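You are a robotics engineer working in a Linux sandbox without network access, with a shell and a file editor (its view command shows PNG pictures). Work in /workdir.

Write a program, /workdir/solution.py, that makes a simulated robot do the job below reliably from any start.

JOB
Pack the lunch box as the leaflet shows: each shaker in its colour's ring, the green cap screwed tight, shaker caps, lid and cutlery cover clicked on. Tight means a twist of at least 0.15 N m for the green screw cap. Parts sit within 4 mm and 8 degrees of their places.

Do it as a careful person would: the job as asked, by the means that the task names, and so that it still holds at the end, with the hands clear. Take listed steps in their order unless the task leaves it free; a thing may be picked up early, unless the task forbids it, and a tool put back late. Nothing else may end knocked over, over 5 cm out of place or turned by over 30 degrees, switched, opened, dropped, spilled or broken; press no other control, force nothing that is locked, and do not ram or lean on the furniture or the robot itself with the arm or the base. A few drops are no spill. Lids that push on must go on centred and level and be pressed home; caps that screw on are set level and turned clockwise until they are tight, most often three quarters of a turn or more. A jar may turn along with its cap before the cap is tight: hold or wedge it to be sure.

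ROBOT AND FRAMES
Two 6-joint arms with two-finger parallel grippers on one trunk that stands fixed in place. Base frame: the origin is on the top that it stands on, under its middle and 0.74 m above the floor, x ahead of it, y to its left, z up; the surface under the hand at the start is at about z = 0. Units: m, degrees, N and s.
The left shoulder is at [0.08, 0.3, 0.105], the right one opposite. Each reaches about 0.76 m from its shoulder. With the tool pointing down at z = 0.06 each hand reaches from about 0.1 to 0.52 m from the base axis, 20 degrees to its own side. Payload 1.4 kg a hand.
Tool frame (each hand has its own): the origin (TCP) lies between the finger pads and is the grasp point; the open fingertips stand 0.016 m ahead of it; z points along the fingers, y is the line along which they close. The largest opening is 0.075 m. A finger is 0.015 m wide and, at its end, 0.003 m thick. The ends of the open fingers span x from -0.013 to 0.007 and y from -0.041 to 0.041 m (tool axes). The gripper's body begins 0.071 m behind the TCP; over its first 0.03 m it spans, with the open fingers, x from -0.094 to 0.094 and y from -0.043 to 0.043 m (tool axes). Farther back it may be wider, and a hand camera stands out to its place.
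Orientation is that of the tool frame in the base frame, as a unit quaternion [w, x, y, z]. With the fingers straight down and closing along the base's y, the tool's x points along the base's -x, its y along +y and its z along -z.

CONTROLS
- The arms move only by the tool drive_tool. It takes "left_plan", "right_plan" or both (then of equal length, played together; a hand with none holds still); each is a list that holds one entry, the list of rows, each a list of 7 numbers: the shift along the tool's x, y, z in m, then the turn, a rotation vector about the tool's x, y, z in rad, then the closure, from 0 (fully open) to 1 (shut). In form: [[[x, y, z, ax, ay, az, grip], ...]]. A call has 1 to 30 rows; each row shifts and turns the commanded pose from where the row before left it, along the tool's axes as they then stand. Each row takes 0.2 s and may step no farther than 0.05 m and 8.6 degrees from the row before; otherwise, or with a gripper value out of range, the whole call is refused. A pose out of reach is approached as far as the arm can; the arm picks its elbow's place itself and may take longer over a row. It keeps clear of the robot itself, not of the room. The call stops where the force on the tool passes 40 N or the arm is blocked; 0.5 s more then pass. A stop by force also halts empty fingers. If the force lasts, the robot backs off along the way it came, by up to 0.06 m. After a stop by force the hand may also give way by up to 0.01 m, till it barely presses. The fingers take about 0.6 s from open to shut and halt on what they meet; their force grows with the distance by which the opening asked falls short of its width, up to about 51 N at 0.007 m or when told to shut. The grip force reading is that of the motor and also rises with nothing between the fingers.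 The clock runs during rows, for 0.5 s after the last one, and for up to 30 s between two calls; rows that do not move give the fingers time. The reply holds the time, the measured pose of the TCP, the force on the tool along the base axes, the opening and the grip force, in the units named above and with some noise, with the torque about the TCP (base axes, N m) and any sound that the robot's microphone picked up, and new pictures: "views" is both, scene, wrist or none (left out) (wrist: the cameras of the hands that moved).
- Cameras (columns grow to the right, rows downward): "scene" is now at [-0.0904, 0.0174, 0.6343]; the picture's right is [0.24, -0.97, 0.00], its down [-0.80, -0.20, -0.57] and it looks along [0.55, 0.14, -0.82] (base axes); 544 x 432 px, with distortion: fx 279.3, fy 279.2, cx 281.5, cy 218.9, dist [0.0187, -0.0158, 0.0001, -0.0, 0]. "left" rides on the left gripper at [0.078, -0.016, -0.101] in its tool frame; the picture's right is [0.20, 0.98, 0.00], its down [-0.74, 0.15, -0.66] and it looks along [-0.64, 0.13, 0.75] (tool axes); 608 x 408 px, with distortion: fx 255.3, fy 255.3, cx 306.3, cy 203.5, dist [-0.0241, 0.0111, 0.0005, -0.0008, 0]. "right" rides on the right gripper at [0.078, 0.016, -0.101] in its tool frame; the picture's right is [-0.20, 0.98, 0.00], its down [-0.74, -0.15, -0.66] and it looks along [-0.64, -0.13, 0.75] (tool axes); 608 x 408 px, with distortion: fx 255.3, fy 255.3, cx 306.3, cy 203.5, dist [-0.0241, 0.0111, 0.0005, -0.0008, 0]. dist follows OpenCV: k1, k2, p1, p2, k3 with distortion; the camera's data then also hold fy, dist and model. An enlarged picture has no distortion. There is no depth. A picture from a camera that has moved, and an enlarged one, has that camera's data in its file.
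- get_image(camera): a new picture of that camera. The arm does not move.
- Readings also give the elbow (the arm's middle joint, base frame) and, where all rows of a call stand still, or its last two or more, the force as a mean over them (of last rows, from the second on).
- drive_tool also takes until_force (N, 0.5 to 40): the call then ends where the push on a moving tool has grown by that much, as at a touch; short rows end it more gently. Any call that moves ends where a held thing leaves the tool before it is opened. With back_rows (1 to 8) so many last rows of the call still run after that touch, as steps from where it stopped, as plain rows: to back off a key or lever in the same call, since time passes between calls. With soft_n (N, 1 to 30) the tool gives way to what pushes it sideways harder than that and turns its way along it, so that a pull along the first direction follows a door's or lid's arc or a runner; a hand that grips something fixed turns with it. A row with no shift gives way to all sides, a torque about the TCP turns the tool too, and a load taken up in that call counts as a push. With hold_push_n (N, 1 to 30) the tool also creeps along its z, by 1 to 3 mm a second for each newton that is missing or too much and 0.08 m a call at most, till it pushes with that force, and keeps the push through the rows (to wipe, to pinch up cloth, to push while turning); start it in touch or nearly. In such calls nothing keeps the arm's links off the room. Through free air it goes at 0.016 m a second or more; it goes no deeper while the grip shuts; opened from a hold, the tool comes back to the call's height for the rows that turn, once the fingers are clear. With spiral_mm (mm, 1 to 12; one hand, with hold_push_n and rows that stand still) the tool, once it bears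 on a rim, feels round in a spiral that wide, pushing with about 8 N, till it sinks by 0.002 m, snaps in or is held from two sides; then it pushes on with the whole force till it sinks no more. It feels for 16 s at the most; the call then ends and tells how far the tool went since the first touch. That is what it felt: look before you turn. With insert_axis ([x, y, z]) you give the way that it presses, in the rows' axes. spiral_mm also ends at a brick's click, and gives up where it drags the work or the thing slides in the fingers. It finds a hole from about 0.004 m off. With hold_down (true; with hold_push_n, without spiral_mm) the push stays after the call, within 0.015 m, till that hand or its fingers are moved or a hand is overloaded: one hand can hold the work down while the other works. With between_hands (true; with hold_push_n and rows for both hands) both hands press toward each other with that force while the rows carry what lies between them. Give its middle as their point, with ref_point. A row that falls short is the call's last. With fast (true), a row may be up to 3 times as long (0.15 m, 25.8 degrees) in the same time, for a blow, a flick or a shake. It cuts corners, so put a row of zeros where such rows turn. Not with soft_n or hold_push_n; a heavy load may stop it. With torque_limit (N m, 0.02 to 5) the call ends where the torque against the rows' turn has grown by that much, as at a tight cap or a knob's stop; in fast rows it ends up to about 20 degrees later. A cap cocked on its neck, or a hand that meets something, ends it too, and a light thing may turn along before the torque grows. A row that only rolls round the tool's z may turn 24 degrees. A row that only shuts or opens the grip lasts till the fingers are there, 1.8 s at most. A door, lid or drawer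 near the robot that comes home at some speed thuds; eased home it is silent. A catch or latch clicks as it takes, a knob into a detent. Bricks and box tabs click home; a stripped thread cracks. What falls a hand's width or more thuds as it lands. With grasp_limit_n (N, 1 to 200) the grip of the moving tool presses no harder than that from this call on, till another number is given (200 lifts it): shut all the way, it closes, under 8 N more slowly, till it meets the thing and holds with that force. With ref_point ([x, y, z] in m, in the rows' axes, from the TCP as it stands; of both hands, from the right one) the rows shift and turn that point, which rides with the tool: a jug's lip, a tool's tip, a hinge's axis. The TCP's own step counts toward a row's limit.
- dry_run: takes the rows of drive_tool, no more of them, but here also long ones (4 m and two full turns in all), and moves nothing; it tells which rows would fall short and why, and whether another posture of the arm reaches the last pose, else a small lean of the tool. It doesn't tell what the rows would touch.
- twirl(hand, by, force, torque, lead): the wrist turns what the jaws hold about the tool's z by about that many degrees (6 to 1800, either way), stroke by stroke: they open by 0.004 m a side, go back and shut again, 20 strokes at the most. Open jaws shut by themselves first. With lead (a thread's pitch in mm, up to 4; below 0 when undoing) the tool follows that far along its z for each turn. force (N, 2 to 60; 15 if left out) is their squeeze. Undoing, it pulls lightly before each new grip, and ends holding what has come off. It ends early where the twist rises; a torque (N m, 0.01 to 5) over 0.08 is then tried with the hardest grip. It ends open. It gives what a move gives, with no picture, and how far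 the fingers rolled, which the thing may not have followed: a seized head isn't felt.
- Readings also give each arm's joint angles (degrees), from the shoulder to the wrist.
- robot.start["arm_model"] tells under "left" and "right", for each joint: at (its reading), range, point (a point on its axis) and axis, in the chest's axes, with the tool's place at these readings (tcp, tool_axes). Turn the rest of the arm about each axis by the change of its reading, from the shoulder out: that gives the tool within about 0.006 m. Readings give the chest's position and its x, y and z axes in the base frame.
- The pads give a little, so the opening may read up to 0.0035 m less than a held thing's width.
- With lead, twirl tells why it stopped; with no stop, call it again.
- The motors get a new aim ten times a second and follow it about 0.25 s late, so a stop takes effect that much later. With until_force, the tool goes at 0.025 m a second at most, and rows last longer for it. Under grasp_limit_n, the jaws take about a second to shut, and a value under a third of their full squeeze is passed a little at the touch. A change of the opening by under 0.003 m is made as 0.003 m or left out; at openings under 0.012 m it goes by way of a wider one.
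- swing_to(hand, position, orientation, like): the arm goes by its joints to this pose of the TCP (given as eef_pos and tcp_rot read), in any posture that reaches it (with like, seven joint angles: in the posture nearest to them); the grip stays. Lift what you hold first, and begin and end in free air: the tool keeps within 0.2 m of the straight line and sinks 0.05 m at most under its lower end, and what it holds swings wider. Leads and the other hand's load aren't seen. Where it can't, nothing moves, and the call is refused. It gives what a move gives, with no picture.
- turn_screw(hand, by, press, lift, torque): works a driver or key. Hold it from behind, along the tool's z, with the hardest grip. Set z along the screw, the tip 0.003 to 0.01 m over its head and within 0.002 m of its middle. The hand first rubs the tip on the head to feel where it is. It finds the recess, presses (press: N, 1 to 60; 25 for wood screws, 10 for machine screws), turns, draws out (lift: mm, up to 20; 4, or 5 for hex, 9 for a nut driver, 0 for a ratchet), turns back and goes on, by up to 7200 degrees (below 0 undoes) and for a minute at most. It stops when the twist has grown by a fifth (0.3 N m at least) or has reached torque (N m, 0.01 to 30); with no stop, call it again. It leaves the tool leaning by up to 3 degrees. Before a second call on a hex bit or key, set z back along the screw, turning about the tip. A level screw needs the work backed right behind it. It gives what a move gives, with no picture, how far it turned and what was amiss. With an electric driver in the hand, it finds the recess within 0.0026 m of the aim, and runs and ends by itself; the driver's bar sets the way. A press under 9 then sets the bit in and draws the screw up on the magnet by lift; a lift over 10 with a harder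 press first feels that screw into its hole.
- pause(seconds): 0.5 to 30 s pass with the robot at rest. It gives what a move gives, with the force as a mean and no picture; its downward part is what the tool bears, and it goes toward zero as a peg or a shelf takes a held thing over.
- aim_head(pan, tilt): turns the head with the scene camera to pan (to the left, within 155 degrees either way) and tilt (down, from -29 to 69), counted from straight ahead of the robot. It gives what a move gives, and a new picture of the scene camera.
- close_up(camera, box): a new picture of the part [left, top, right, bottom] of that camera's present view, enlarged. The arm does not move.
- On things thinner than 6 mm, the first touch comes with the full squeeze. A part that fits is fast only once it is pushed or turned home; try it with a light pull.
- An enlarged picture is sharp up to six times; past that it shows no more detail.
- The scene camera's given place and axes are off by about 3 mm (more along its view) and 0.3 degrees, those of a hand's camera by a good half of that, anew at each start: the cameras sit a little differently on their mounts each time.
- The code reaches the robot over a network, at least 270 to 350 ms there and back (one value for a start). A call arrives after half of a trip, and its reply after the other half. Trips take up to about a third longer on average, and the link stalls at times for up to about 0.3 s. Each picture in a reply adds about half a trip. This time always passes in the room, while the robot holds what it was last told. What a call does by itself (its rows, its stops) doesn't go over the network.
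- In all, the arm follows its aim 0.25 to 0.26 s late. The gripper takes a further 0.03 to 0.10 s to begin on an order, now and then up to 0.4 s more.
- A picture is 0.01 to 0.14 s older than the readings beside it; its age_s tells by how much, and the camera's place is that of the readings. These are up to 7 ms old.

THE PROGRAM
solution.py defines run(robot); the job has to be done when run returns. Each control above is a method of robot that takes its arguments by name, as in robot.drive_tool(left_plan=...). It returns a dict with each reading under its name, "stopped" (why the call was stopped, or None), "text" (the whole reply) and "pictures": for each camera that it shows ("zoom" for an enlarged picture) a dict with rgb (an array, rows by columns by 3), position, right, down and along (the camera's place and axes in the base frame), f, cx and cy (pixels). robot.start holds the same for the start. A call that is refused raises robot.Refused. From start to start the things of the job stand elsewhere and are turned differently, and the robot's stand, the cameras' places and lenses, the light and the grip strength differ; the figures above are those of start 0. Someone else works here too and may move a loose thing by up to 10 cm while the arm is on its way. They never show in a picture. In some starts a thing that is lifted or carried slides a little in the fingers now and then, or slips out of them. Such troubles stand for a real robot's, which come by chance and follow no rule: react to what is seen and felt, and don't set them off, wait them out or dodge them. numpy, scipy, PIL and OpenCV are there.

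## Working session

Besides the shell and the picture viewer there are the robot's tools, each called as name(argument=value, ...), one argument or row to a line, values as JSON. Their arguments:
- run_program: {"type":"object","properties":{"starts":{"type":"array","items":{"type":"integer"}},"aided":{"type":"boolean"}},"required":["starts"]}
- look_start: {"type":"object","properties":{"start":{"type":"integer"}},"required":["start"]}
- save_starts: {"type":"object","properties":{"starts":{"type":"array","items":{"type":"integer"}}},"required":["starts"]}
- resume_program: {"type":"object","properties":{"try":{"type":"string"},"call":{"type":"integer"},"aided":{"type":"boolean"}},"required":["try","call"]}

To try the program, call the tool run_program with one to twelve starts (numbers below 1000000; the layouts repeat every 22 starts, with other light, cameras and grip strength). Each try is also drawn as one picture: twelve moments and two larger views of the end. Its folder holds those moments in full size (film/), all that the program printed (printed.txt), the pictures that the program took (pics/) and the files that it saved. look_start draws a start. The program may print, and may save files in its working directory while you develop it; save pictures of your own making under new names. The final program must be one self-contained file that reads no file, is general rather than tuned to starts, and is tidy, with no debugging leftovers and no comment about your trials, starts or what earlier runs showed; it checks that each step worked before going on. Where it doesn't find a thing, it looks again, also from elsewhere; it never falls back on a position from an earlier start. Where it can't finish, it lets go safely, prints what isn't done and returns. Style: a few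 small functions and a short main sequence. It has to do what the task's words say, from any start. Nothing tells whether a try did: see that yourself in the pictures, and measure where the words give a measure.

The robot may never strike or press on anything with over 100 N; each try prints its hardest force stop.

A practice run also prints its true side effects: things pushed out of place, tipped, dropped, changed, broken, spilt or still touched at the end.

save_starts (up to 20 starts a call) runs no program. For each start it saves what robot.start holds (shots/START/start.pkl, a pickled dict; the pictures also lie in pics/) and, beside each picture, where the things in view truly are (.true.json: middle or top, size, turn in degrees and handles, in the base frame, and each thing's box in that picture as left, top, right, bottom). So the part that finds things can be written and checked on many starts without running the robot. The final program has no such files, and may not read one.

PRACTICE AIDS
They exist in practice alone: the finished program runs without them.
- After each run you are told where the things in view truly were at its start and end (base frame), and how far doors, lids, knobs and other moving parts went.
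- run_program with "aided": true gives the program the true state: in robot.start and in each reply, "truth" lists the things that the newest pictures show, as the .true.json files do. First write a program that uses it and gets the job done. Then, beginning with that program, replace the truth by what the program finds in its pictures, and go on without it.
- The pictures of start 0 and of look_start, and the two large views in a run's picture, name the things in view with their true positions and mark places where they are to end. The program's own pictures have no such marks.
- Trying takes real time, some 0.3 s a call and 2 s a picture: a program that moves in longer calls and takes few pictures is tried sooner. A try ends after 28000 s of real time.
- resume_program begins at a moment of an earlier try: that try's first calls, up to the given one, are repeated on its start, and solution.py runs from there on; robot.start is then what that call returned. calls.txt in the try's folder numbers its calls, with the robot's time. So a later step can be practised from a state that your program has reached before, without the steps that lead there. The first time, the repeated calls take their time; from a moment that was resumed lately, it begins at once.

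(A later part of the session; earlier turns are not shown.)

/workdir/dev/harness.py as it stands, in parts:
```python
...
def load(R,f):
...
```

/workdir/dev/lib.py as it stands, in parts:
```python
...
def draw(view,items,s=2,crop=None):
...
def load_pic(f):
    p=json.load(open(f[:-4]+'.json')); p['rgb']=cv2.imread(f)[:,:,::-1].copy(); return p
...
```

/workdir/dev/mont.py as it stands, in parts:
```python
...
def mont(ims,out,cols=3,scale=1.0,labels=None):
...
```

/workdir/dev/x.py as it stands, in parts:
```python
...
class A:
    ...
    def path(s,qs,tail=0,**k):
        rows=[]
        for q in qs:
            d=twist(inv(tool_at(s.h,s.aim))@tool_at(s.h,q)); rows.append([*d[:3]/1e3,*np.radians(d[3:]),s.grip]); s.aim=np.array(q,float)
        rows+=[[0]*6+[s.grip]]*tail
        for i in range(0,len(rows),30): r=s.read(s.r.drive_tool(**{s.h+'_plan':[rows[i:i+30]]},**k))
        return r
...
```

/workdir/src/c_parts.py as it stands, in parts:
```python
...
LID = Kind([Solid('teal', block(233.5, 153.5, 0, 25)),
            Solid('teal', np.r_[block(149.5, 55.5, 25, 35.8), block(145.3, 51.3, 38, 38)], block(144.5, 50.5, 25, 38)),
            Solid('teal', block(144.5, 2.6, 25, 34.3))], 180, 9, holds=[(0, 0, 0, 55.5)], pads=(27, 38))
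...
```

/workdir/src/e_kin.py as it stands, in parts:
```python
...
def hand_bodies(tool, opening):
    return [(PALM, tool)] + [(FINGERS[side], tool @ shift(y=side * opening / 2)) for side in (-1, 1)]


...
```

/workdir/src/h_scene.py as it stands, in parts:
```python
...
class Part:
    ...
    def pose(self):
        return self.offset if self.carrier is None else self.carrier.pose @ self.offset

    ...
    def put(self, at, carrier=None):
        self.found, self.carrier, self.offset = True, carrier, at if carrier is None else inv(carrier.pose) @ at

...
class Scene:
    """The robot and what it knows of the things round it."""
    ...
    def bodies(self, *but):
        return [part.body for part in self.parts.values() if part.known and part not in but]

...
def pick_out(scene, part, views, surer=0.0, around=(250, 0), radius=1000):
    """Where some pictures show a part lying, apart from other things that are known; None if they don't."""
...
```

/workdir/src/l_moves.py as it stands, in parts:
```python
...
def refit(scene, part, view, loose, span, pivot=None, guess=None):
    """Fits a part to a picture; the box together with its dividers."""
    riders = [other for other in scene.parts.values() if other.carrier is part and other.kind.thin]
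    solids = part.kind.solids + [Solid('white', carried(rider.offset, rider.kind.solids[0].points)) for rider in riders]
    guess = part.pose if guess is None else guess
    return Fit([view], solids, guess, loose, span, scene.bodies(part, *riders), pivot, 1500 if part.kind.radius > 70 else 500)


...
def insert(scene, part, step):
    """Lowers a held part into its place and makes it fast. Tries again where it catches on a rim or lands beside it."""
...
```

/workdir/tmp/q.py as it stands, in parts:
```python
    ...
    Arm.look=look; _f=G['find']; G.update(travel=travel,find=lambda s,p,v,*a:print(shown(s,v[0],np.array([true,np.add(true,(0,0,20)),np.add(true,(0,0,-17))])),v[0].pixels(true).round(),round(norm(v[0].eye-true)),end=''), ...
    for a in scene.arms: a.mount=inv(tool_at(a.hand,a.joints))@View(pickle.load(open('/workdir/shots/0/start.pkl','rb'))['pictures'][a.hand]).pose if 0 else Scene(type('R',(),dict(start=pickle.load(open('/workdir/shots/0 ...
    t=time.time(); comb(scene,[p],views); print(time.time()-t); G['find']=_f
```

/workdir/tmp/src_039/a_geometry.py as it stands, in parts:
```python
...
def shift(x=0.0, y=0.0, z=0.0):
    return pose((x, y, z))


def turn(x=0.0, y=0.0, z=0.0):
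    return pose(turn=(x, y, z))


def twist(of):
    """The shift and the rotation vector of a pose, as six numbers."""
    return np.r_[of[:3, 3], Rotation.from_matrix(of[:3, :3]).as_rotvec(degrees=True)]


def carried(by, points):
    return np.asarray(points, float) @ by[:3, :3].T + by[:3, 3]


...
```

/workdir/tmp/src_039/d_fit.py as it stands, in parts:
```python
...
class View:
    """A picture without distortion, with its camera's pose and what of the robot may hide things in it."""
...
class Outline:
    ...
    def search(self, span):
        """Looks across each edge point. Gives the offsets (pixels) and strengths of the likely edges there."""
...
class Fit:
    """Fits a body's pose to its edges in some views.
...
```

```bash
cd /workdir; cat src/g_arm.py; cat dev/wrapper.py; cat dev/harness.py; cat dev/lib.py; cat tmp/dry.py
```

```text
# ---------------------------------------------------------------- arms

LAG = np.array([0.45, 0.55, 0.7, 0.8, 0.8, 0.68])
STIFFNESS = np.radians([80, 80, 80, 10, 10, 10])
ROW_UNITS = np.repeat([0.001, np.pi / 180], 3)
WIDEST, SINK = 75.0, (0, 0, -10)
# An arm's errors: shift of its foot, offsets of its joints, give of its big and small joints, pose of its tool.
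USUAL_ERRORS = np.r_[np.zeros(9), 0.07, 0.5, np.zeros(6)]
ERROR_SPREAD = np.r_[8, 8, 8, 1, 1, 1, 2.5, 2.5, 2.5, 0.04, 0.2, 1.2, 1.2, 1.2, 0.2, 0.2, 0.2]


class Trouble(Exception):
    """A step did not work."""


def joint_errors(errors, joints):
    return errors[3:9] + np.repeat(errors[9:11], 3) * burden(joints)


def true_tool(hand, errors, joints):
    return pose(errors[:3]) @ tool_at(hand, joints + joint_errors(errors, joints)) @ pose(errors[11:14], errors[14:])


class Arm:
    """One arm. `joints` are as read, `goal` is where they were last sent, and `pose` is where the tool truly is."""

    def __init__(self, robot, hand):
        self.robot, self.hand = robot, hand
        self.errors, self.lag = USUAL_ERRORS.copy(), {way: LAG.copy() for way in (-1, 1)}
        self.aim, self.sent, self.sense, self.sag = None, None, np.zeros(6), np.zeros(6)
        self.closure, self.squeeze, self.push, self.snapped, self.refused = 0.0, 200, 0, False, []
        self.read(robot.start)
        self.goal = self.joints
        self.frame = View(robot.start['pictures'][hand])
        self.mount = self.stated_mount = inv(tool_at(hand, self.joints)) @ self.frame.pose

    def read(self, reply):
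        rotation = Rotation.from_quat(np.roll(reply[self.hand + '_tcp_rot'], -1)).as_rotvec(degrees=True)
        self.joints = joints_for(self.hand, pose(1000 * np.array(reply[self.hand + '_eef_pos']), rotation))
        self.opening, self.torque = 1000 * reply[self.hand + '_opening'], reply[self.hand + '_moment'][2]
        self.clench = reply[self.hand + '_grasp_force']
        self.load = reply.get(self.hand + '_mean force', reply[self.hand + '_contact_force'])[2]
        self.snapped |= 'snap' in reply.get('text', '')

    @property
    def pose(self):
        return self.tool(self.joints)

    @property
    def gape(self):
        """How wide the fingers are open, or are about to be."""
        return max(self.opening, (1 - self.closure) * WIDEST)

    def tool(self, joints):
        return true_tool(self.hand, self.errors, joints)

    def camera(self, joints, errors):
        return true_tool(self.hand, errors, joints) @ self.mount

    def solve(self, tool):
        """The joint readings at which the tool truly has this pose."""
        joints = joints_for(self.hand, pose(-self.errors[:3]) @ tool @ pose(-self.errors[11:14], -self.errors[14:]))
        return joints - joint_errors(self.errors, joints - self.errors[3:9])

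    def bodies(self):
        limbs = links(self.hand, self.joints + joint_errors(self.errors, self.joints))
        return hand_bodies(self.pose, self.opening) + [(solids, pose(self.errors[:3]) @ at) for solids, at in zip(LIMBS, limbs)]

    def regain(self):
        """Makes the commanded pose known again. It drifts with time, and jumps when either arm is stopped."""
        self.sense, self.sag, self.push = np.zeros(6), np.zeros(6), 0
        for rise in (0, 8, 20):
            aim = np.clip(joints_for(self.hand, shift(z=rise) @ tool_at(self.hand, self.joints)), LOWEST, HIGHEST)
            tool = tool_at(self.hand, aim)
            tool[:3, 3] = tool[:3, 3].round(1)
            orientation = np.roll(Rotation.from_matrix(tool[:3, :3]).as_quat(), 1)
            try:
                self.read(self.robot.swing_to(hand=self.hand, position=list(tool[:3, 3] / 1000), orientation=list(orientation)))
            except self.robot.Refused:
                continue
            self.aim, self.goal, self.sent = aim, aim, tool
            return
        self.aim, self.goal, self.sent = self.joints, self.joints, tool_at(self.hand, self.joints)

    def _rows(self, aim):
        """The fewest rows that take the command to these joint angles. The robot takes rows to four decimals."""
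        aim = np.clip(aim, LOWEST - (0, 0, 1.5, 0, 0, 0), HIGHEST)
        for count in range(int(abs(aim - self.aim).max() / 12) + 1, 200):
            sent, rows = self.sent, []
            for joints in np.linspace(self.aim, aim, count + 1)[1:]:
                rows.append((twist(inv(sent) @ tool_at(self.hand, joints)) * ROW_UNITS).round(4))
                sent = sent @ pose(*np.split(rows[-1] / ROW_UNITS, 2))
            if (norm(np.reshape(rows / ROW_UNITS, (-1, 2, 3)), axis=2) < (45, 8.4)).all():
                break
        self.aim, self.sent = aim, sent
        return [[*row, self.closure] for row in rows]

    def command(self, aims):
        """Sends the command through these joint angles, and lets the arm come to rest unless it pushes.

        When a light grip settles, the robot takes that for a loss and stops; then the move is taken up again."""
        rows = [row for aim in [*aims, *[aims[-1]] * (0 if self.push else 2)] for row in self._rows(aim)]
        for first in range(0, len(rows), 30):
            reply = self.robot.drive_tool(**{self.hand + '_plan': [rows[first:first + 30]]}, grasp_limit_n=self.squeeze)
            self.read(reply)
            if 'out of reach' in reply['text'] and 'at its end' not in reply['text']:
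                self.refused.append(self.joints)
            if reply['stopped'] or 'out of reach' in reply['text']:
                meant = self.goal, self.sense, self.sag, self.push
                self.regain()
                if self.squeeze < LIGHT and self.clench > 0.7 and 'left the tool' in str(reply['stopped']):
                    self.goal, self.sense, self.sag, self.push = meant
                    return self.command(aims[norm(np.subtract(aims, self.joints), axis=1).argmin():])
                raise Trouble(f'the {self.hand} arm was stopped: {reply["stopped"] or "out of reach"}')

    def lead(self, joints, force):
        """How far the command has to lead the soft joints for the tool to push straight down."""
        heights = np.array([tool_at(self.hand, joints + step)[2, 3] for step in np.r_[np.zeros((1, 6)), 0.01 * np.eye(6)]])
        return -force * np.degrees(heights[1:] - heights[0]) / 10 / STIFFNESS

    def follow(self, path):
        """Takes the joints along a path. The command leads each joint by what its friction holds it back."""
        if self.aim is None:
            self.regain()
        aims = []
        for joints in path:
            moved = joints - self.goal
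            self.sense, self.goal = np.where(abs(moved) > 0.03, np.sign(moved), self.sense), joints
            lag = np.where(self.sense > 0, self.lag[1], self.lag[-1]) + (0, 0.055 * abs(burden(joints)[1]), 0, 0, 0, 0)
            aims.append(joints + self.sense * lag + self.sag + (self.push and self.lead(joints, self.push)))
        self.command(aims)

    def land(self, tool, within, path, onward):
        """Brings the tool to a pose, each joint the way that it will go on, and again while it is off. Learns friction."""
        joints, self.sag = self.solve(tool), np.zeros(6)
        sense = np.where(self.solve(shift(*onward) @ tool) - joints < -0.1, -1, 1)
        for _ in range(6):
            self.follow([*path, *(joints - sense * back for back in (1.5, 1.5, 0.9, 0.5, 0.2, 0))])
            slight = np.clip(joints - self.joints, -0.3, 0.3)
            for way, lag in self.lag.items():
                self.lag[way] = np.clip(lag + 0.3 * (sense == way) * way * slight, LAG - 0.35, LAG + 0.35)
            if norm((self.pose - tool)[:3, 3] * (1, 1, 0.3)) < within:
                break
            path, self.sag = (), self.sag + 0.7 * np.clip(joints - self.joints - slight, -1.5, 1.5)

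    def line(self, start, end, step):
        """The joint angles along a straight line between two poses of the tool."""
        way = twist(inv(start) @ end)
        shares = np.linspace(0, 1, int(max(norm(way[:3]), 1.5 * norm(way[3:])) / step) + 2)[1:]
        return [self.solve(start @ pose(share * way[:3], share * way[3:])) for share in shares]

    def slide(self, tool, step=8):
        self.follow(self.line(self.tool(self.goal), tool, step))

    def settle(self, tool, soft=False):
        """Lowers the tool onto a pose, by short stages that make up for the joints' lag, or till it meets something.
        Gives how far it is left above the pose."""
        start = self.tool(self.goal)[2, 3] - tool[2, 3]
        for up in [up for up in (20, 16, 12, 8, 4) if up < start - 1] + [0, 0, 0]:
            turning_back = self.sense * (self.solve(shift(z=up) @ tool) - self.goal) < -0.03
            self.sag = self.sag * ~turning_back
            self.slide(shift(z=up) @ tool, 8 if up == 20 else 2)
            short = self.pose[2, 3] - tool[2, 3]
            if self.load > (3.5 if soft else 4.5) and short > up + 1 or not up and short < 0.7:
                break
            self.sag = self.sag + 0.7 * np.clip(self.goal - self.joints, -1, 1)
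        note('    settle', up, round(self.load, 1), twist(inv(tool) @ self.pose)[:3].round(1))
        return short

    def feel(self):
        """Feels round for the hole that a held thing stands beside, and pushes it in."""
        rows = [[[0, 0, 0, 0, 0, 0, self.closure]] * 3]
        self.read(self.robot.drive_tool(**{self.hand + '_plan': rows}, grasp_limit_n=self.squeeze, hold_push_n=10,
                                        spiral_mm=5, insert_axis=list(-self.pose[2, :3])))
        self.regain()

    def press(self, force):
        self.push = force
        self.follow([self.goal])

    def relax(self):
        """Takes all load off what the tool touches."""
        self.sense, self.sag, self.push, self.goal = np.zeros(6), np.zeros(6), 0, self.joints
        self.follow([self.goal])

    def grip(self, opening, force=200):
        """Moves the fingers. The jolt of that can make the robot stop; then they are told once more."""
        self.closure, self.squeeze = float(np.clip(1 - opening / WIDEST, 0, 1)), force
        try:
            self.command([self.aim])
        except Trouble:
            self.command([self.aim])

    def look(self, points=None):
        """A picture from the hand's camera: all of it, or enlarged to show some points."""
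        if points is None:
            view = View(self.robot.get_image(camera=self.hand)['pictures'][self.hand])
        else:
            self.frame.pose = self.camera(self.joints, self.errors)
            view = View(self.robot.close_up(camera=self.hand, box=self.frame.crop(points))['pictures']['zoom'])
        self.joints = view.joints = joints_for(self.hand, view.pose @ inv(self.stated_mount))
        view.opening = self.opening
        return self.place(view)

    def place(self, view):
        """Gives a view of this arm its true pose, and the hand as a screen."""
        view.pose = self.camera(view.joints, self.errors)
        view.screens = hand_bodies(self.tool(view.joints), view.opening)
        return view
import sys; sys.path.insert(0,'/workdir/dev')
from harness import *
@main
def run(R):
    scene=R.scene=Scene(R)
    get_ready(scene); save(scene,'calibrated')
    R.aim_head(pan=heading(scene['box'].pose[:,3]-HEAD)*.6,tilt=55)
    log('survey',survey_errors(R,scene))
    work(scene); finish(scene)
"""Development wrapper: logs calls, saves fit overlays, pickles the scene at checkpoints."""
import sys,traceback,types
sys.path.insert(0,'/workdir/dev')
import lib
from lib import *
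G=lib.__dict__
LOG=open('log.txt','w',buffering=1)
def log(*a): print(*a,file=LOG)
KNOWN={'time','chest position','chest axes','head pan, tilt',''}
class Rec:
    def __init__(s,robot): s.r=robot; s.Refused=robot.Refused; s.start=robot.start; s.n=0; s.truth={}; s.log=[]; s.t=0; s.kept=[]; s.lags=[]; s.see(robot.start)
    scene=None; cap=1800
    def keep(s,view,part,fit,guess=None):
        v=copy(view); v.__dict__={k:x for k,x in v.__dict__.items() if k not in('smooth','tint','screens')}; v._likeness={}
        s.kept.append(dict(n=s.n,view=v,name=part.name,guess=fit.guess if guess is None else guess,hold=part.hold[1:],pose=fit.pose,tool=part.carrier.pose,hand=part.carrier.hand,parts={n:p.pose for n,p in s.scene.parts.items() if p.known},truth=dict(s.fresh)))
    def mark(s,scene,step):
        log('  TRUE',inbox(s,scene[step.part])); save(scene,step.part)
    def see(s,r):
        seen={}
        for t in r.get('truth') or []: seen.setdefault(t['name'],[]).append(t)
        s.truth.update(seen); s.fresh=seen
    def __getattr__(s,n):
        if n.startswith('__'): raise AttributeError(n)
        def f(**k):
            s.n+=1
            if s.n>s.cap: raise KeyboardInterrupt('cap')
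            r=getattr(s.r,n)(**k); s.see(r); s.last=r; s.t=r.get('time',s.t)
            s.log.append((s.n,n,{a:b for a,b in k.items()},{a:b for a,b in r.items() if a not in('pictures',)}))
            if n=='drive_tool' and s.scene:
                for a in s.scene.arms:
                    if a.hand+'_plan' in k: s.lags.append((s.n,a.hand,a.joints.copy(),joints_for(a.hand,reading(r,a.hand)),a.aim.copy(),a.goal.copy(),a.sense.copy(),0,a.push,len(k[a.hand+'_plan'][0])))
            if r.get('stopped'): log('#%d STOP'%s.n,r['stopped'])
            t=r.get('text','')
            for l in t.split('\n'):
                if l.split(':')[0] not in KNOWN and not l.startswith(('stops so far','stopped in','left_','right_','left joints','right joints')) and n in('drive_tool','swing_to'): log('#%d'%s.n,l[:200])
            return r
        return f
TRUE={'box':'lunch box','lid':'lunch box lid','cover':'cutlery cover','frittata':'frittata square','tomato':'orange tomato','pot':'dressing pot','green cap':'green screw cap','white cap':'white shaker cap','black cap':'black shaker cap','spoon':'travel spoon','fork':'travel fork'}
def true_of(R,part):
    n=part.name.rstrip(' 123'); T=[truth_pose(t) for t in R.truth.get(TRUE.get(n,n),[])]
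    return min(T,key=lambda t:norm(t[:3,3]-part.pose[:3,3])) if T and part.known else None
def err(R,part,at=None):
    t=true_of(R,part); at=part.pose if at is None else at
    if t is None: return None
    return np.r_[at[:3,3]-t[:3,3],wrapped(heading(at[:,0])-heading(t[:,0]),part.kind.period) if part.kind.period else 0].round(1)
def save(scene,name):
    ix={id(a):a.hand for a in scene.arms}; ix.update({id(p):p.name for p in scene.parts.values()})
    d=dict(n=scene.robot.n,origin=getattr(scene,'origin',os.getcwd()),arms=[{k:v for k,v in a.__dict__.items() if k not in('robot','frame')} for a in scene.arms],
      parts={n:dict({k:v for k,v in p.__dict__.items() if k not in('kind','carrier','hold')},carrier=ix.get(id(p.carrier))) for n,p in scene.parts.items()},
      scene={k:v for k,v in scene.__dict__.items() if k not in('robot','arms','parts')})
    pickle.dump(d,open('ck_%s.pkl'%name.replace(' ','_'),'wb')); log('== checkpoint',name,'call',scene.robot.n,'t',scene.robot.t,'cpu %.0f'%time.process_time())
def load(R,f):
    d=pickle.load(open(f,'rb')); scene=Scene.__new__(Scene); scene.robot=R; scene.arms=[]; scene.__dict__.update(d.get('scene',{})); scene.origin=d.get('origin',os.path.dirname(f))
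    for a in d['arms']:
        arm=Arm.__new__(Arm); arm.__dict__.update(push=0,refused=[],heard=''); arm.__dict__.update(a); arm.robot=R; scene.arms.append(arm)
        if 'frame' not in a: arm.frame=View(R.r.get_image(camera=arm.hand)['pictures'][arm.hand] if hasattr(R,'r') else load_pic('/workdir/start0/pics/000_%s.png'%arm.hand))
        else: arm.frame=a['frame']
    scene.parts={n:Part(n,G['THINGS'][n]) for n in d['parts']}
    ix={a.hand:a for a in scene.arms}; ix.update(scene.parts)
    for n,p in d['parts'].items(): scene.parts[n].__dict__.update(p,carrier=ix.get(p['carrier']))
    if R is not None: R.n=d['n']; R.scene=scene
    return scene
def main(fn):
    def run(robot):
        R=Rec(robot); G['print']=G['note']=log
        try: fn(R)
        except BaseException: traceback.print_exc(file=LOG); print(traceback.format_exc()[-600:])
        pickle.dump(R.log,open('log.pkl','wb')); pickle.dump(R.lags,open('lags.pkl','wb')); pickle.dump([dict(k,view=k['view'].__dict__) for k in R.kept],open('kept.pkl','wb')); import resource; print('calls',R.n,'t',R.t,'cpu %.0f'%time.process_time(),'MB',resource.getrusage(0).ru_maxrss//1000)
    return run
# ---- overlays of every fit made through refit
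_refit=G['refit']; os.makedirs('fits',exist_ok=True)
def refit(scene,part,view,*a,**k):
    f=_refit(scene,part,view,*a,**k)
    if scene.robot is not None and getattr(f,'outlines',None):
        im=cv2.resize(view.rgb,None,fx=2,fy=2,interpolation=cv2.INTER_CUBIC); o=f.outlines[0]; P=view.pixels(carried(f.pose,o.points))*2+.5
        for p,c in zip(P,o.coloured): cv2.circle(im,(int(p[0]*16),int(p[1]*16)),14,(255,0,255) if c else (255,255,0),-1,cv2.LINE_AA,4)
        lo=np.maximum(P.min(0)-60,0).astype(int); hi=(P.max(0)+60).astype(int)
        refit.n+=1; cv2.imwrite('fits/%03d_%d_%s.jpg'%(scene.robot.n,refit.n%10,part.name.replace(' ','_')),im[lo[1]:hi[1],lo[0]:hi[0],::-1])
    return f
refit.n=0; G['refit']=refit
def inbox(R,part,base='lunch box'):
    n=part.name.rstrip(' 123'); T=R.truth.get(TRUE.get(n,n),[]); b=R.truth.get(base)
    if not T or not b or not part.known: return None
    t=min(T,key=lambda t:norm(truth_pose(t)[:3,3]-part.pose[:3,3]))
    return '%s tilt %s top %.0f%s'%(twist(inv(truth_pose(b[0]))@truth_pose(t))[[0,1,2,5]].round(1),t['tilt'],1000*t['foot_top_z'][1],'' if t['name'] in R.fresh and base in R.fresh else ' stale')
def survey_errors(R,scene):
    E={n:err(R,p) if p.known else 'MISSING' for n,p in scene.parts.items() if p.kind.holds}
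    G_=[e for e in E.values() if isinstance(e,np.ndarray)]
    if not G_: return [n for n,e in E.items() if isinstance(e,str)]
    m=np.median(G_,0)*(1,1,0,0)
    return m[:2],{n:e if isinstance(e,str) else (e-m).round() for n,e in E.items() if isinstance(e,str) or e is not None and abs(e-m).max()>4}
import glob,os
os.environ.setdefault('OMP_NUM_THREADS','1'); os.environ.setdefault('OPENBLAS_NUM_THREADS','1')
for _f in sorted(glob.glob(os.environ.get('SRC','/workdir/src')+'/*.py')): exec(compile(open(_f).read(),_f,'exec'))
note=print
import pickle,time,json
from mont import mont,plot
np.set_printoptions(precision=2,suppress=True,linewidth=170)
def draw(view,items,s=2,crop=None):
    im=cv2.resize(view.rgb,None,fx=s,fy=s,interpolation=cv2.INTER_CUBIC); allp=[]
    for k,(solids,at) in enumerate(items):
        o=Outline(view,solids,at,[it for j,it in enumerate(items) if j!=k],most=900)
        for p,c in zip(view.pixels(carried(at,o.points)),o.coloured):
            cv2.circle(im,(int((p[0]*s+(s-1)/2)*16),int((p[1]*s+(s-1)/2)*16)),14,(255,0,255) if c else (255,255,0),-1,cv2.LINE_AA,4); allp.append(p*s)
    if crop and allp:
        lo=np.maximum(np.min(allp,0)-crop,0).astype(int); hi=(np.max(allp,0)+crop).astype(int); im=im[lo[1]:hi[1],lo[0]:hi[0]]
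    return im
def truth_pose(t): return pose(np.r_[1000*np.array(t['centre'][:2]),1000*t['foot_top_z'][0]],(0,0,t['yaw']))
def reading(r,h):
    q=r[h+'_tcp_rot']; return pose(1000*np.array(r[h+'_eef_pos']),Rotation.from_quat([q[1],q[2],q[3],q[0]]).as_rotvec(degrees=True))
def load_pic(f):
    p=json.load(open(f[:-4]+'.json')); p['rgb']=cv2.imread(f)[:,:,::-1].copy(); return p
def ortho(views,z=10,x=(-150,750),y=(-650,1000),s=2):
    X,Y=np.meshgrid(np.arange(x[1],x[0],-s),np.arange(y[1],y[0],-s),indexing='ij'); P=np.stack([X,Y,np.full(X.shape,z)],-1)
    out=np.zeros(X.shape+(3,),np.uint8); best=np.zeros(X.shape)
    for v in views:
        uv=v.pixels(P); w=np.minimum(uv,v.size-uv).min(-1); im=cv2.remap(v.rgb,*np.float32(uv).transpose(2,0,1),cv2.INTER_LINEAR)
        m=w>best; out[m]=im[m]; best[m]=w[m]
    return out
"""dry.py N...: runs the job's logic on a layout with perfect arms and sight."""
import sys; sys.path.insert(0,'/workdir/dev')
from lib import *
import lib,re
G=lib.__dict__
class Fake:
    Refused=KeyError
    n=0; last={'left_grasp_force':0,'right_grasp_force':0,'left_contact_force':0,'right_contact_force':0}
    def __init__(s,st): s.start=pickle.load(open('shots/0/start.pkl','rb'))
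    def mark(s,*a): pass
def layout(st):
    if os.path.exists('tmp/layout%d.pkl'%st): return pickle.load(open('tmp/layout%d.pkl'%st,'rb'))
    f=[f for f in sorted(glob.glob('runs/*_start%d/ck_calibrated.pkl'%st))][-1]
    return {n:p['offset'] for n,p in pickle.load(open(f,'rb'))['parts'].items() if p.get('found',True)}
def follow(s,path):
    s.robot.n+=1; s.aim=s.goal=s.joints=path[-1]
    if min(slack(j) for j in path)<-1.5: out.append("!range")
    if min(crowding(j,s.gape) for j in path)<-8: out.append('!crowd %.0f'%min(crowding(j,s.gape) for j in path))
    s.snapped|=s.push>15; s.clench=3; s.torque=.4
    if s.closure<1: s.opening=75*(1-s.closure)
def grip(s,opening,force=200):
    s.robot.n+=1; s.closure=1-opening/75; s.opening=opening or getattr(s,'wanted',0); s.clench=3
Arm.follow,Arm.grip=follow,grip
def look(s,points=None): s.robot.n+=1
Arm.look=look
_take=take
def take(scene,part,hold): hold.arm.wanted=hold.width; _take(scene,part,hold)
G.update(astray=lambda *a:np.zeros(2),take=take,locate=lambda *a:0,keep_up=lambda *a:0,check_hold=lambda *a:1,sight_along=lambda *a:1,verify=lambda *a:0,inspect=lambda *a:0,seek=lambda *a:0)
def pr(*a):
    if not a: return
    t=' '.join(map(str,a))
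    if a[0]=='plan': out.append('| %s %.0f %s%s%s'%(a[1].replace(' divider','D').replace('frittata ','F').replace('tomato ','T').replace(' shaker',''),a[2],a[3] and a[3][0][0],a[3] and a[3][1],'' if a[4] is None else '*'))
    elif a[0]=='Trouble:' or 'Not done' in t or a[0] in('room','draw'): out.append('!!'+t)
    elif 'blur' in t and V: out.append('b%s'%a[2])
    elif 'side view' in t and V: out.append('>%s'%a[1])
G['print']=G['note']=pr
V='-v' in sys.argv
def make(st):
    scene=Scene(Fake(st))
    for n,o in layout(st).items():
        if o is not None: scene[n].put(o)
    for a in scene.arms: a.goal=a.joints=a.aim=TUCKED.copy()
    scene.stake_out()
    return scene
if __name__=='__main__':
  for st in [int(a) for a in sys.argv[1:] if a[0]!='-']:
    out=[]; scene=make(st); t=time.time()
    for s in STEPS:
        if not scene[s.part].known: out.append('?'+s.part); scene.done.add(s.part)
    b=scene['box'].pose
    while True:
        work(scene); left=[s for s in STEPS if s.part not in scene.done]
        if not left: break
        s=left[0]; scene[s.part].put(scene[s.base].pose@s.offset,scene[s.base]); scene.done.add(s.part); out.append('FAILED')
    finish(scene)
    o=[x for k,x in enumerate(out) if x not in out[max(0,k-3):k] or x[0] in 'b>']
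    print(st,twist(b)[[0,1,5]].round(),'%.0fs'%(time.time()-t),scene.robot.n,'calls',' '.join(o))
```

```bash
cd /workdir; cat dev/ed.py dev/pp.py dev/ls.py; cat runs/051_start319/printed.txt | head -40; python3 dev/ls.py 051_start319 780 900 | head -70
```

```text
def sub(f,a,b,n=1):
    s=open('/workdir/src/'+f).read(); assert s.count(a)>=1,(f,a); open('/workdir/src/'+f,'w').write(s.replace(a,b) if n==0 else s.replace(a,b,n))
def between(f,a,b,new):
    s=open('/workdir/src/'+f).read(); i=s.index(a); j=s.index(b,i) if b else len(s); open('/workdir/src/'+f,'w').write(s[:i]+new+s[j:])
"""pp.py RUN_startN cols scale pic...: montage of saved pictures by number."""
import sys,glob,os; sys.path.insert(0,'/workdir/dev')
from mont import mont
fs=[glob.glob('/workdir/runs/%s/pics/%03d_*.png'%(sys.argv[1],int(n)))[0] for n in sys.argv[4:]]
import cv2
ims=[cv2.imread(f)[:,:,::-1] for f in fs]
ims=[cv2.resize(i,None,fx=min(608/i.shape[1],440/i.shape[0]),fy=min(608/i.shape[1],440/i.shape[0]),interpolation=cv2.INTER_AREA) for i in ims]
mont(ims,'/workdir/tmp/a.png',int(sys.argv[2]),float(sys.argv[3]),[os.path.basename(f)[:-4] for f in fs])
import glob,os,sys
fs=sorted(glob.glob('/workdir/runs/%s/pics/*.png'%sys.argv[1]),key=lambda f:int(os.path.basename(f).split('_')[0]))
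print(' '.join(os.path.basename(f)[:-4].replace('_left','L').replace('_right','R').replace('_zoom','z').replace('_scene','S') for f in fs if int(sys.argv[2])<=int(os.path.basename(f).split('_')[0])<=int(sys.argv[3])))
Trouble: the left arm was stopped: stopped in row 11 (left hand): the held thing left the tool; the commanded pose is now the measured one
Trouble: the lid is not where it was
Trouble: the lid is not where it was
Trouble: the lid is not where it was
Trouble: the lid is not where it was
Trouble: the lid is not where it was
Trouble: the lid is not where it was
Trouble: the lid is not where it was
Trouble: the lid is not where it was
Trouble: the lid is not where it was
Not done: lid, spoon, fork, cover
782R 788L 790L 792L 796R 798R 800R 802R 807L 809L 811L 813L 816L 819L 821L 826S 827z 835L 837L 843S 844z 845z 846S 847z 848z 849S 850z 851z 852S 853z 854z 855S 856z 857z 858S 859z 860z 865S 866z 867z 868S 869z 870z 871S 872z 873z 874S 875z 876z 877S 878z 879z 880S 881z 882z 886R 892L 894L 899S 900z
```

```bash
cd /workdir; cat src/i_route.py; cat src/a_geometry.py | head -70
```

```text
# ---------------------------------------------------------------- ways for the arms

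TUCKED = np.array([-75, -15, 75, 75, 90, 0.0])
PARKED = np.array([-145, 50, 30, 80, 90, 0.0])


def held_by(scene, arm):
    return next((part for part in scene.parts.values() if part.carrier is arm), None)


def other_arm(scene, arm):
    return scene.arms[1 - scene.arms.index(arm)]


def slack(joints):
    """How far joint angles are from the ends of their ranges. A nearly straight elbow adds little reach."""
    return min(*joints - LOWEST, *HIGHEST - joints, max(joints[2] - LOWEST[2], 0) ** 2 / 45)


def leeway(scene, arm, joints, opening):
    """How much room a posture has: before the robot's guard, as reckoned and as met with, between the wrist's motor
    and the leaflet, and between the load and the upper arm."""
    gaps = [crowding(joints, opening)] + [2 * abs(joints - refused).max() - 16 for refused in arm.refused]
    (shoulder, _, wrist, _, tool), leaflet, held = links(arm.hand, joints), scene['leaflet'], held_by(scene, arm)
    if leaflet.known:
        gaps.append(LEAFLET.solids[1].distance(carried(inv(leaflet.pose) @ pose(arm.errors[:3]) @ wrist, (55, 0, -70))) - 58)
    if held and held.kind is not BOX:
        gaps.append(LIMBS[0][0].distance(carried(inv(shoulder) @ tool @ held.offset, held.kind.hem)).min() - 8)
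    return min(gaps)


def ease(scene, arm, tool, opening):
    """How far a pose of the tool is from all limits of the arm, in about degrees."""
    joints = arm.solve(tool)
    spare = slack(joints)
    return spare if spare < 0 else min(spare, leeway(scene, arm, joints, opening) / 2 + 1.5)


def room(scene, tools, points, margins, *but):
    """For each of some poses: how far points that ride with it keep from everything but the parts named."""
    tools = np.array(tools)
    placed = points @ tools[:, :3, :3].transpose(0, 2, 1) + tools[:, None, :3, 3]
    return clearance(placed, margins, scene.bodies(*but) + [(STAND, np.eye(4))])


def outfit(scene, arm):
    """Points all over a hand and its load, and how far to keep things from each."""
    points, margins = hand_points(arm.hand, arm.gape)
    held = held_by(scene, arm)
    load = carried(held.offset, held.kind.hem) if held else np.zeros((0, 3))
    return np.r_[points, load], np.r_[margins, np.zeros(len(load))]


def pinch(scene, arm, path):
    """By how much the hand and its load lack room along a path of joint angles: in all, and at the worst."""
    postures = np.concatenate([np.linspace(start, end, int(abs(end - start).max() / 3) + 2) for start, end in zip(path, path[1:])])
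    tools = np.array([arm.tool(joints) for joints in postures])
    gaps = room(scene, tools, *outfit(scene, arm), held_by(scene, arm))
    gaps = np.minimum(gaps, [leeway(scene, arm, joints, arm.gape) + 15 for joints in postures])
    gone = np.r_[0, norm(np.diff(tools[:, :3, 3], axis=0), axis=1).cumsum()]
    needed = np.minimum(np.minimum(gaps[0] + 0.1 * gone, gaps[-1] + 0.1 * (gone[-1] - gone)), 18) - 2
    lack = np.maximum(needed - gaps, 0)
    return lack @ lack, lack.max()


def posture_for(arm, tool):
    """A posture for a pose on the way. A nearly straight elbow might flip through."""
    return np.clip(arm.solve(tool), LOWEST + (2, 2, 8, 2, 2, 2), HIGHEST - 2)


def raised(arm, joints, height, radius):
    """A posture like this one, with the tool at least so high and at most so far out."""
    tool = arm.tool(joints)
    out = tool[:2, 3] - foot(arm.hand)[:2]
    return posture_for(arm, shift(*out * min(radius / norm(out) - 1, 0), max(height - tool[2, 3], 0)) @ tool)


def route(scene, arm, joints):
    """A clear path to a posture, without its end: up, over and down, and bent at random for as long as that helps."""
    ends, tried, chance = (arm.goal, joints), [], np.random.default_rng(0)
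    hang, far = outfit(scene, arm)[0][:, 2].max(), apart(*map(arm.tool, ends)) > 100
    for height, radius in product((0, 60, 85, 115, 160, 210)[int(far):], (np.inf, 330)):
        first, last = ([raised(arm, end, height + hang, out) for out in (np.inf, radius)] for end in ends)
        vias = [*first, (first[1] + last[1]) / 2, *last[::-1]]
        tried.append((pinch(scene, arm, [ends[0], *vias, ends[1]]), vias))
        if tried[-1][0][0] == 0:
            return vias
    lack, vias = min(tried, key=lambda item: item[0])
    for which in chance.integers(len(vias), size=300):
        if lack[1] > 2:
            tool = arm.tool(vias[which])
            tool = pose(tool[:3, 3] + chance.normal(0, 18, 3), (0, 0, chance.normal(0, 15))) @ shift(*-tool[:3, 3]) @ tool
            bent = [*vias[:which], posture_for(arm, tool), *vias[which + 1:]]
            lack, vias = min((lack, vias), (pinch(scene, arm, [ends[0], *bent, ends[1]]), bent), key=lambda item: item[0])
    if lack[1] > 12:
        raise Trouble(f'there is no clear way for the {arm.hand} arm')
    return vias


def stow(scene, arm, posture=TUCKED):
    """Takes an arm out of the way."""
    if abs(arm.goal - posture).max() > 5:
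        near, far = (np.r_[max(joints[0], -130), TUCKED[1:]] for joints in (arm.goal, posture))
        arm.follow([*route(scene, arm, near), near, far, posture])
        arm.aim = None


def travel(scene, arm, tool, within=np.inf, onward=SINK):
    """Takes an arm's tool to a pose in free air, from which it is to go on in some direction."""
    stow(scene, other_arm(scene, arm))
    if arm.goal[0] < PARKED[0] + 5:
        stow(scene, arm)
    joints = arm.solve(tool)
    if slack(joints) < -1:
        raise Trouble(f'the {arm.hand} arm cannot reach that far')
    arm.land(tool, within, route(scene, arm, joints) if abs(joints - arm.goal).max() > 3 else (), onward)
"""Packs the lunch box as its leaflet shows. Lengths are in mm, angles in degrees; a pose is a 4 x 4 matrix."""
from collections import namedtuple
from contextlib import suppress
from copy import copy
from functools import cached_property, lru_cache
from itertools import product

import cv2
import numpy as np
from numpy.linalg import inv, norm
from scipy.optimize import least_squares
from scipy.spatial import ConvexHull
from scipy.spatial.distance import cdist
from scipy.spatial.transform import Rotation

cv2.setNumThreads(1)


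# ---------------------------------------------------------------- poses

def pose(shift=(0, 0, 0), turn=(0, 0, 0)):
    """The pose with this shift and this rotation vector."""
    result = np.eye(4)
    result[:3, :3] = cv2.Rodrigues(np.radians(np.asarray(turn, float)))[0]
    result[:3, 3] = shift
    return result


def shift(x=0.0, y=0.0, z=0.0):
    return pose((x, y, z))


def turn(x=0.0, y=0.0, z=0.0):
    return pose(turn=(x, y, z))


def twist(of):
    """The shift and the rotation vector of a pose, as six numbers."""
    return np.r_[of[:3, 3], Rotation.from_matrix(of[:3, :3]).as_rotvec(degrees=True)]


def carried(by, points):
    return np.asarray(points, float) @ by[:3, :3].T + by[:3, 3]


def apart(first, second):
    """How far two poses lie from each other, seen from above."""
    return norm(first[:2, 3] - second[:2, 3])


def heading(vector):
    return np.degrees(np.arctan2(vector[1], vector[0]))


def wrapped(angle, period=360.0):
    return (angle + period / 2) % period - period / 2


def lean(of):
    """The angle between a pose's z axis and the upright."""
    return np.degrees(np.arccos(np.clip(of[2, 2], -1, 1)))


def level(of, z=None):
    """The upright pose at the same place and with the same heading."""
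    return pose((of[0, 3], of[1, 3], of[2, 3] if z is None else z), (0, 0, heading(of[:, 0])))
```

```bash
cd /workdir; python3 dev/ls.py 051_start319 826 1300; python3 dev/pp.py 051_start319 3 1 827 835 837 886 892 894
```

```text
826S 827z 835L 837L 843S 844z 845z 846S 847z 848z 849S 850z 851z 852S 853z 854z 855S 856z 857z 858S 859z 860z 865S 866z 867z 868S 869z 870z 871S 872z 873z 874S 875z 876z 877S 878z 879z 880S 881z 882z 886R 892L 894L 899S 900z 908L 910L 916S 917z 918z 919S 920z 921z 922S 923z 924z 925S 926z 927z 928S 929z 930z 931S 932z 933z 938S 939z 940z 941S 942z 943z 944S 945z 946z 947S 948z 949z 950S 951z 952z 953S 954z 955z 959R 965L 967L 969L 973R 975R 977R 979R 983L 985L 987L 990L 993L 996L 999L 1002L 1004L 1008R 1014L 1016L 1021R 1027L 1029L 1033R 1038S 1039z 1047L 1049L 1055S 1056z 1057z 1058S 1059z 1060z 1061S 1062z 1063z 1064S 1065z 1066z 1067S 1068z 1069z 1070S 1071z 1072z 1077S 1078z 1079z 1080S 1081z 1082z 1083S 1084z 1085z 1086S 1087z 1088z 1089S 1090z 1091z 1092S 1093z 1094z 1098R 1104L 1106L 1108L 1112R 1114R 1116R 1118R 1122L 1124L 1126L 1128L 1131L 1135L 1138L 1141L 1143L 1147R 1153L 1155L 1160R 1165L 1167L 1171R 1177S 1178z 1186L 1188L 1194S 1195z 1196z 1197S 1198z 1199z 1200S 1201z 1202z 1203S 1204z 1205z 1206S 1207z 1208z 1209S 1210z 1211z 1216S 1217z 1218z 1219S 1220z 1221z 1222S 1223z 1224z 1225S 1226z 1227z 1228S 1229z 1230z 1231S 1232z 1233z 1237R 1243L 1245L 1247L 1251R 1253R 1255R 1257R 1261L 1263L 1265L 1267L 1270L 1273L 1276L 1280L 1282L 1286R 1292L 1294L 1296L
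```

View /workdir/tmp/a.png

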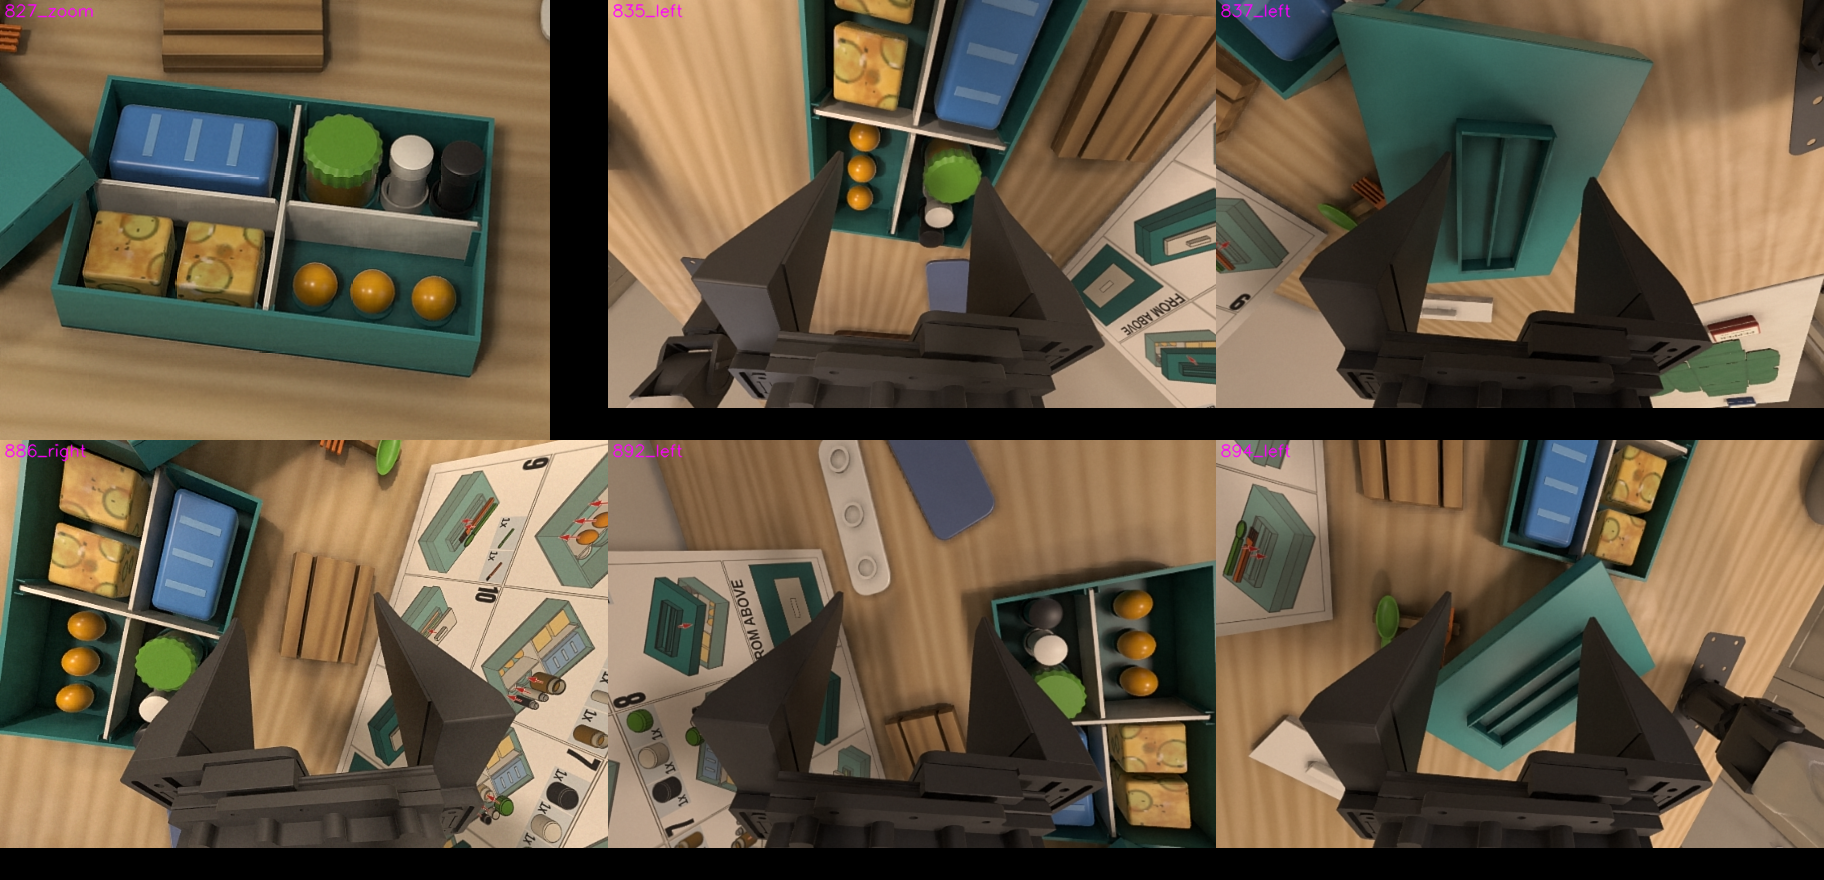

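```bash
cd /workdir; cat > tmp/prop.py <<'EOF'
import sys; sys.path.insert(0,'/workdir/dev')
from lib import *
import lib
G=lib.__dict__
class Fake:
    start=pickle.load(open('/workdir/shots/0/start.pkl','rb')); n=0
def pic(run,n):
    f=glob.glob('/workdir/runs/%s/pics/%03d_*.png'%(run,n))[0]; v=View(load_pic(f)); hand=f[:-4].split('_')[-1]
    if hand in('left','right'):
        arm=[a for a in scene.arms if a.hand==hand][0]
        v.screens=hand_bodies(v.pose@inv(arm.mount),75)
    return v
scene=Scene(Fake()); run='051_start319'
heads=[pic(run,n) for n in (844,845,847,848,850,851,853,854,856,857,859,860,866,867,869,870,872,873,875,876,878,879,881,882)]
for n in ('leaflet','box'):
    scene[n].put(pick_out(scene,scene[n],heads)); print(n,twist(scene[n].pose))
lid=scene['lid']; lid.adrift=True
for m,at,v in search(heads,LID,0,np.array((250,0)),1000,[scene['box'].body,scene['leaflet'].body])[:4]: print('head',m,twist(at))
for n in (837,894,910):
    v=pic(run,n)
    for m,at,_ in search([v],LID,0,np.array((250,0)),1000,[scene['box'].body,scene['leaflet'].body])[:2]: print(n,m,twist(at))
pickle.dump({n:p.pose for n,p in scene.parts.items() if p.known},open('prop.pkl','wb'))
EOF
cd tmp/w; time python3 ../prop.py
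```

```text
leaflet [541.07  38.65  -0.     0.     0.     0.3 ]
box [304.93  41.57   0.    -0.     0.    87.21]
head 0.5221246763549104 [335.75 288.78   0.    -0.    -0.    49.52]
head 0.5064380741863372 [335.98 288.43   0.     0.     0.    49.48]
head 0.464038142097173 [338.75 291.29   0.     0.    -0.    49.49]
head 0.435796114599943 [339.26 290.86   0.     0.     0.    49.75]
837 0.27445890905730147 [337.19 280.03   0.    -0.    -0.    53.37]
837 0.2060730541015464 [299.99 306.75   0.    -0.     0.    47.76]
894 0.5463382572095737 [312.07 278.7    0.    -0.    -0.    42.91]
894 0.3773221143287406 [354.5  318.7    0.    -0.    -0.    43.36]
910 0.36746139508921705 [339.25 285.36  -0.    -0.    -0.    56.16]
910 0.2317111727744223 [317.28 279.65   0.     0.    -0.    38.37]
real	0m2.710s
user	0m2.497s
sys	0m0.115s
```

```bash
cd /workdir; cat >> tmp/prop.py <<'EOF'
flat=pose((335.75,288.78,0),(0,0,49.5)); lid.put(flat)
def leaning(flat,kind,tilt,way):
    at=flat@turn(z=way)@turn(y=tilt)@turn(z=-way)
    return shift(z=-carried(at,kind.points)[:,2].min())@at
ims=[]
for n in (837,894,910,1049,1188):
    v=pic(run,n); t=time.time(); F=[]
    for tilt,way in product((10,22),range(0,360,45)):
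        g=leaning(flat,LID,tilt,way)
        f=Fit([v],LID.solids,g,(20,20,10,6,6,6),24,scene.bodies(lid),most=300)
        F.append((f.score,tilt,way,f))
    F.sort(key=lambda x:-x[0]); print(n,'%.1fs'%(time.time()-t))
    for s,tilt,way,f in F[:5]:
        g=refit(scene,lid,v,(8,8,8,4,4,4),10,guess=f.pose)
        print('  ',round(s,2),tilt,way,twist(f.pose).round(1),round(g.score,2),twist(g.pose).round(1),round(carried(g.pose,LID.points)[:,2].min(),1))
    ims.append(draw(v,[(LID.solids,refit(scene,lid,v,(8,8,8,4,4,4),10,guess=F[0][3].pose).pose)],1))
mont(ims,'/workdir/tmp/a.png',3,1)
EOF
cd tmp/w; time python3 ../prop.py | tail -30
```

```text
837 0.2s
   0.92 10 135 [324.  273.7  21.7 -10.1   1.5  45.1] 0.92 [324.  273.7  21.8 -10.2   1.5  45.1] -0.1
   0.91 10 90 [324.  273.7  21.7 -10.1   1.5  45.1] 0.92 [324.  273.7  21.8 -10.2   1.5  45.1] -0.1
   0.88 10 180 [324.1 273.8  21.4  -9.5   1.6  45.3] 0.92 [324.  273.7  21.8 -10.1   1.5  45.1] -0.1
   0.79 10 45 [327.6 277.5  20.  -10.1   2.5  45.3] 0.92 [324.  273.7  21.8 -10.1   1.5  45.1] -0.1
   0.78 22 90 [326.9 276.5  20.6 -10.3   2.1  45.1] 0.92 [324.  273.7  21.8 -10.1   1.5  45.1] -0.1
894 0.2s
   0.9 10 90 [327.8 276.9  22.8 -10.6   0.4  44.8] 0.87 [328.  276.8  23.4 -11.2   0.5  45.2] 0.8
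   0.89 10 0 [327.8 277.   23.  -10.6   0.7  44.9] 0.87 [328.  276.8  23.4 -11.2   0.5  45.2] 0.8
   0.88 10 135 [327.8 276.9  23.1 -10.7   0.2  44.8] 0.88 [328.  276.8  23.4 -11.2   0.5  45.1] 0.9
   0.87 10 45 [328.  276.9  23.4 -11.1   0.7  45.2] 0.88 [328.1 276.8  23.5 -11.3   0.5  45.2] 0.7
   0.76 10 315 [327.4 277.1  22.8  -9.1   0.6  44.4] 0.88 [327.9 276.9  23.2 -11.    0.4  45.1] 1.1
910 0.2s
   0.89 10 90 [323.2 278.6  21.1  -9.4   2.2  45.4] 0.9 [321.4 276.8  21.7  -9.3   1.7  45.3] 1.3
   0.88 10 135 [322.  277.3  21.4  -9.1   1.7  45.4] 0.9 [321.4 276.8  21.7  -9.3   1.7  45.3] 1.4
   0.72 22 90 [328.3 283.8  19.8 -10.1   3.4  45.6] 0.83 [326.3 281.8  20.2  -9.7   3.   45.5] -2.7
   0.66 10 0 [333.1 288.8  18.4  -9.4   5.7  47.1] 0.61 [331.6 287.4  18.6 -10.2   4.5  45.9] -7.3
   0.64 10 180 [322.2 277.1  21.1  -7.7   2.3  46.1] 0.89 [321.4 276.8  21.7  -9.3   1.7  45.3] 1.4
1049 0.2s
   0.81 10 135 [326.  284.6  20.9  -8.9   2.9  46.2] 0.91 [322.4 280.8  21.8  -8.8   1.9  45.7] 2.0
   0.73 10 90 [324.2 281.9  21.8  -8.3   3.   47.1] 0.92 [322.  280.5  21.8  -8.8   1.8  45.7] 2.2
   0.68 10 180 [329.2 287.4  20.7  -8.6   4.3  47.4] 0.74 [328.7 287.8  20.   -9.    3.6  46.5] -2.4
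   0.65 22 90 [330.1 289.   20.2  -9.6   3.8  46.7] 0.7 [329.7 289.   19.6  -9.1   3.8  46.5] -3.3
   0.61 10 0 [334.5 293.2  19.5  -9.4   5.7  47.9] 0.59 [333.9 293.4  18.8  -9.6   5.1  47.4] -6.6
1188 0.3s
   0.89 10 90 [323.7 275.5  22.2 -10.    1.5  45.1] 0.88 [323.7 275.4  22.2 -10.1   1.5  45.1] 0.4
   0.89 10 135 [323.6 275.2  22.2 -10.1   1.4  45.1] 0.86 [323.6 275.3  22.3 -10.1   1.5  45.1] 0.5
   0.73 22 90 [324.6 276.7  22.5 -10.9   2.3  45.9] 0.86 [323.6 275.4  22.3 -10.1   1.5  45.1] 0.5
   0.67 10 180 [323.9 276.   21.2  -7.8   2.   45.7] 0.88 [323.7 275.4  22.2 -10.    1.5  45.1] 0.5
   0.62 10 45 [333.  286.2  17.5 -10.2   4.3  46.2] 0.64 [331.9 285.   17.8 -10.1   3.9  45.9] -7.2
real	0m5.176s
user	0m5.021s
sys	0m0.119s
```

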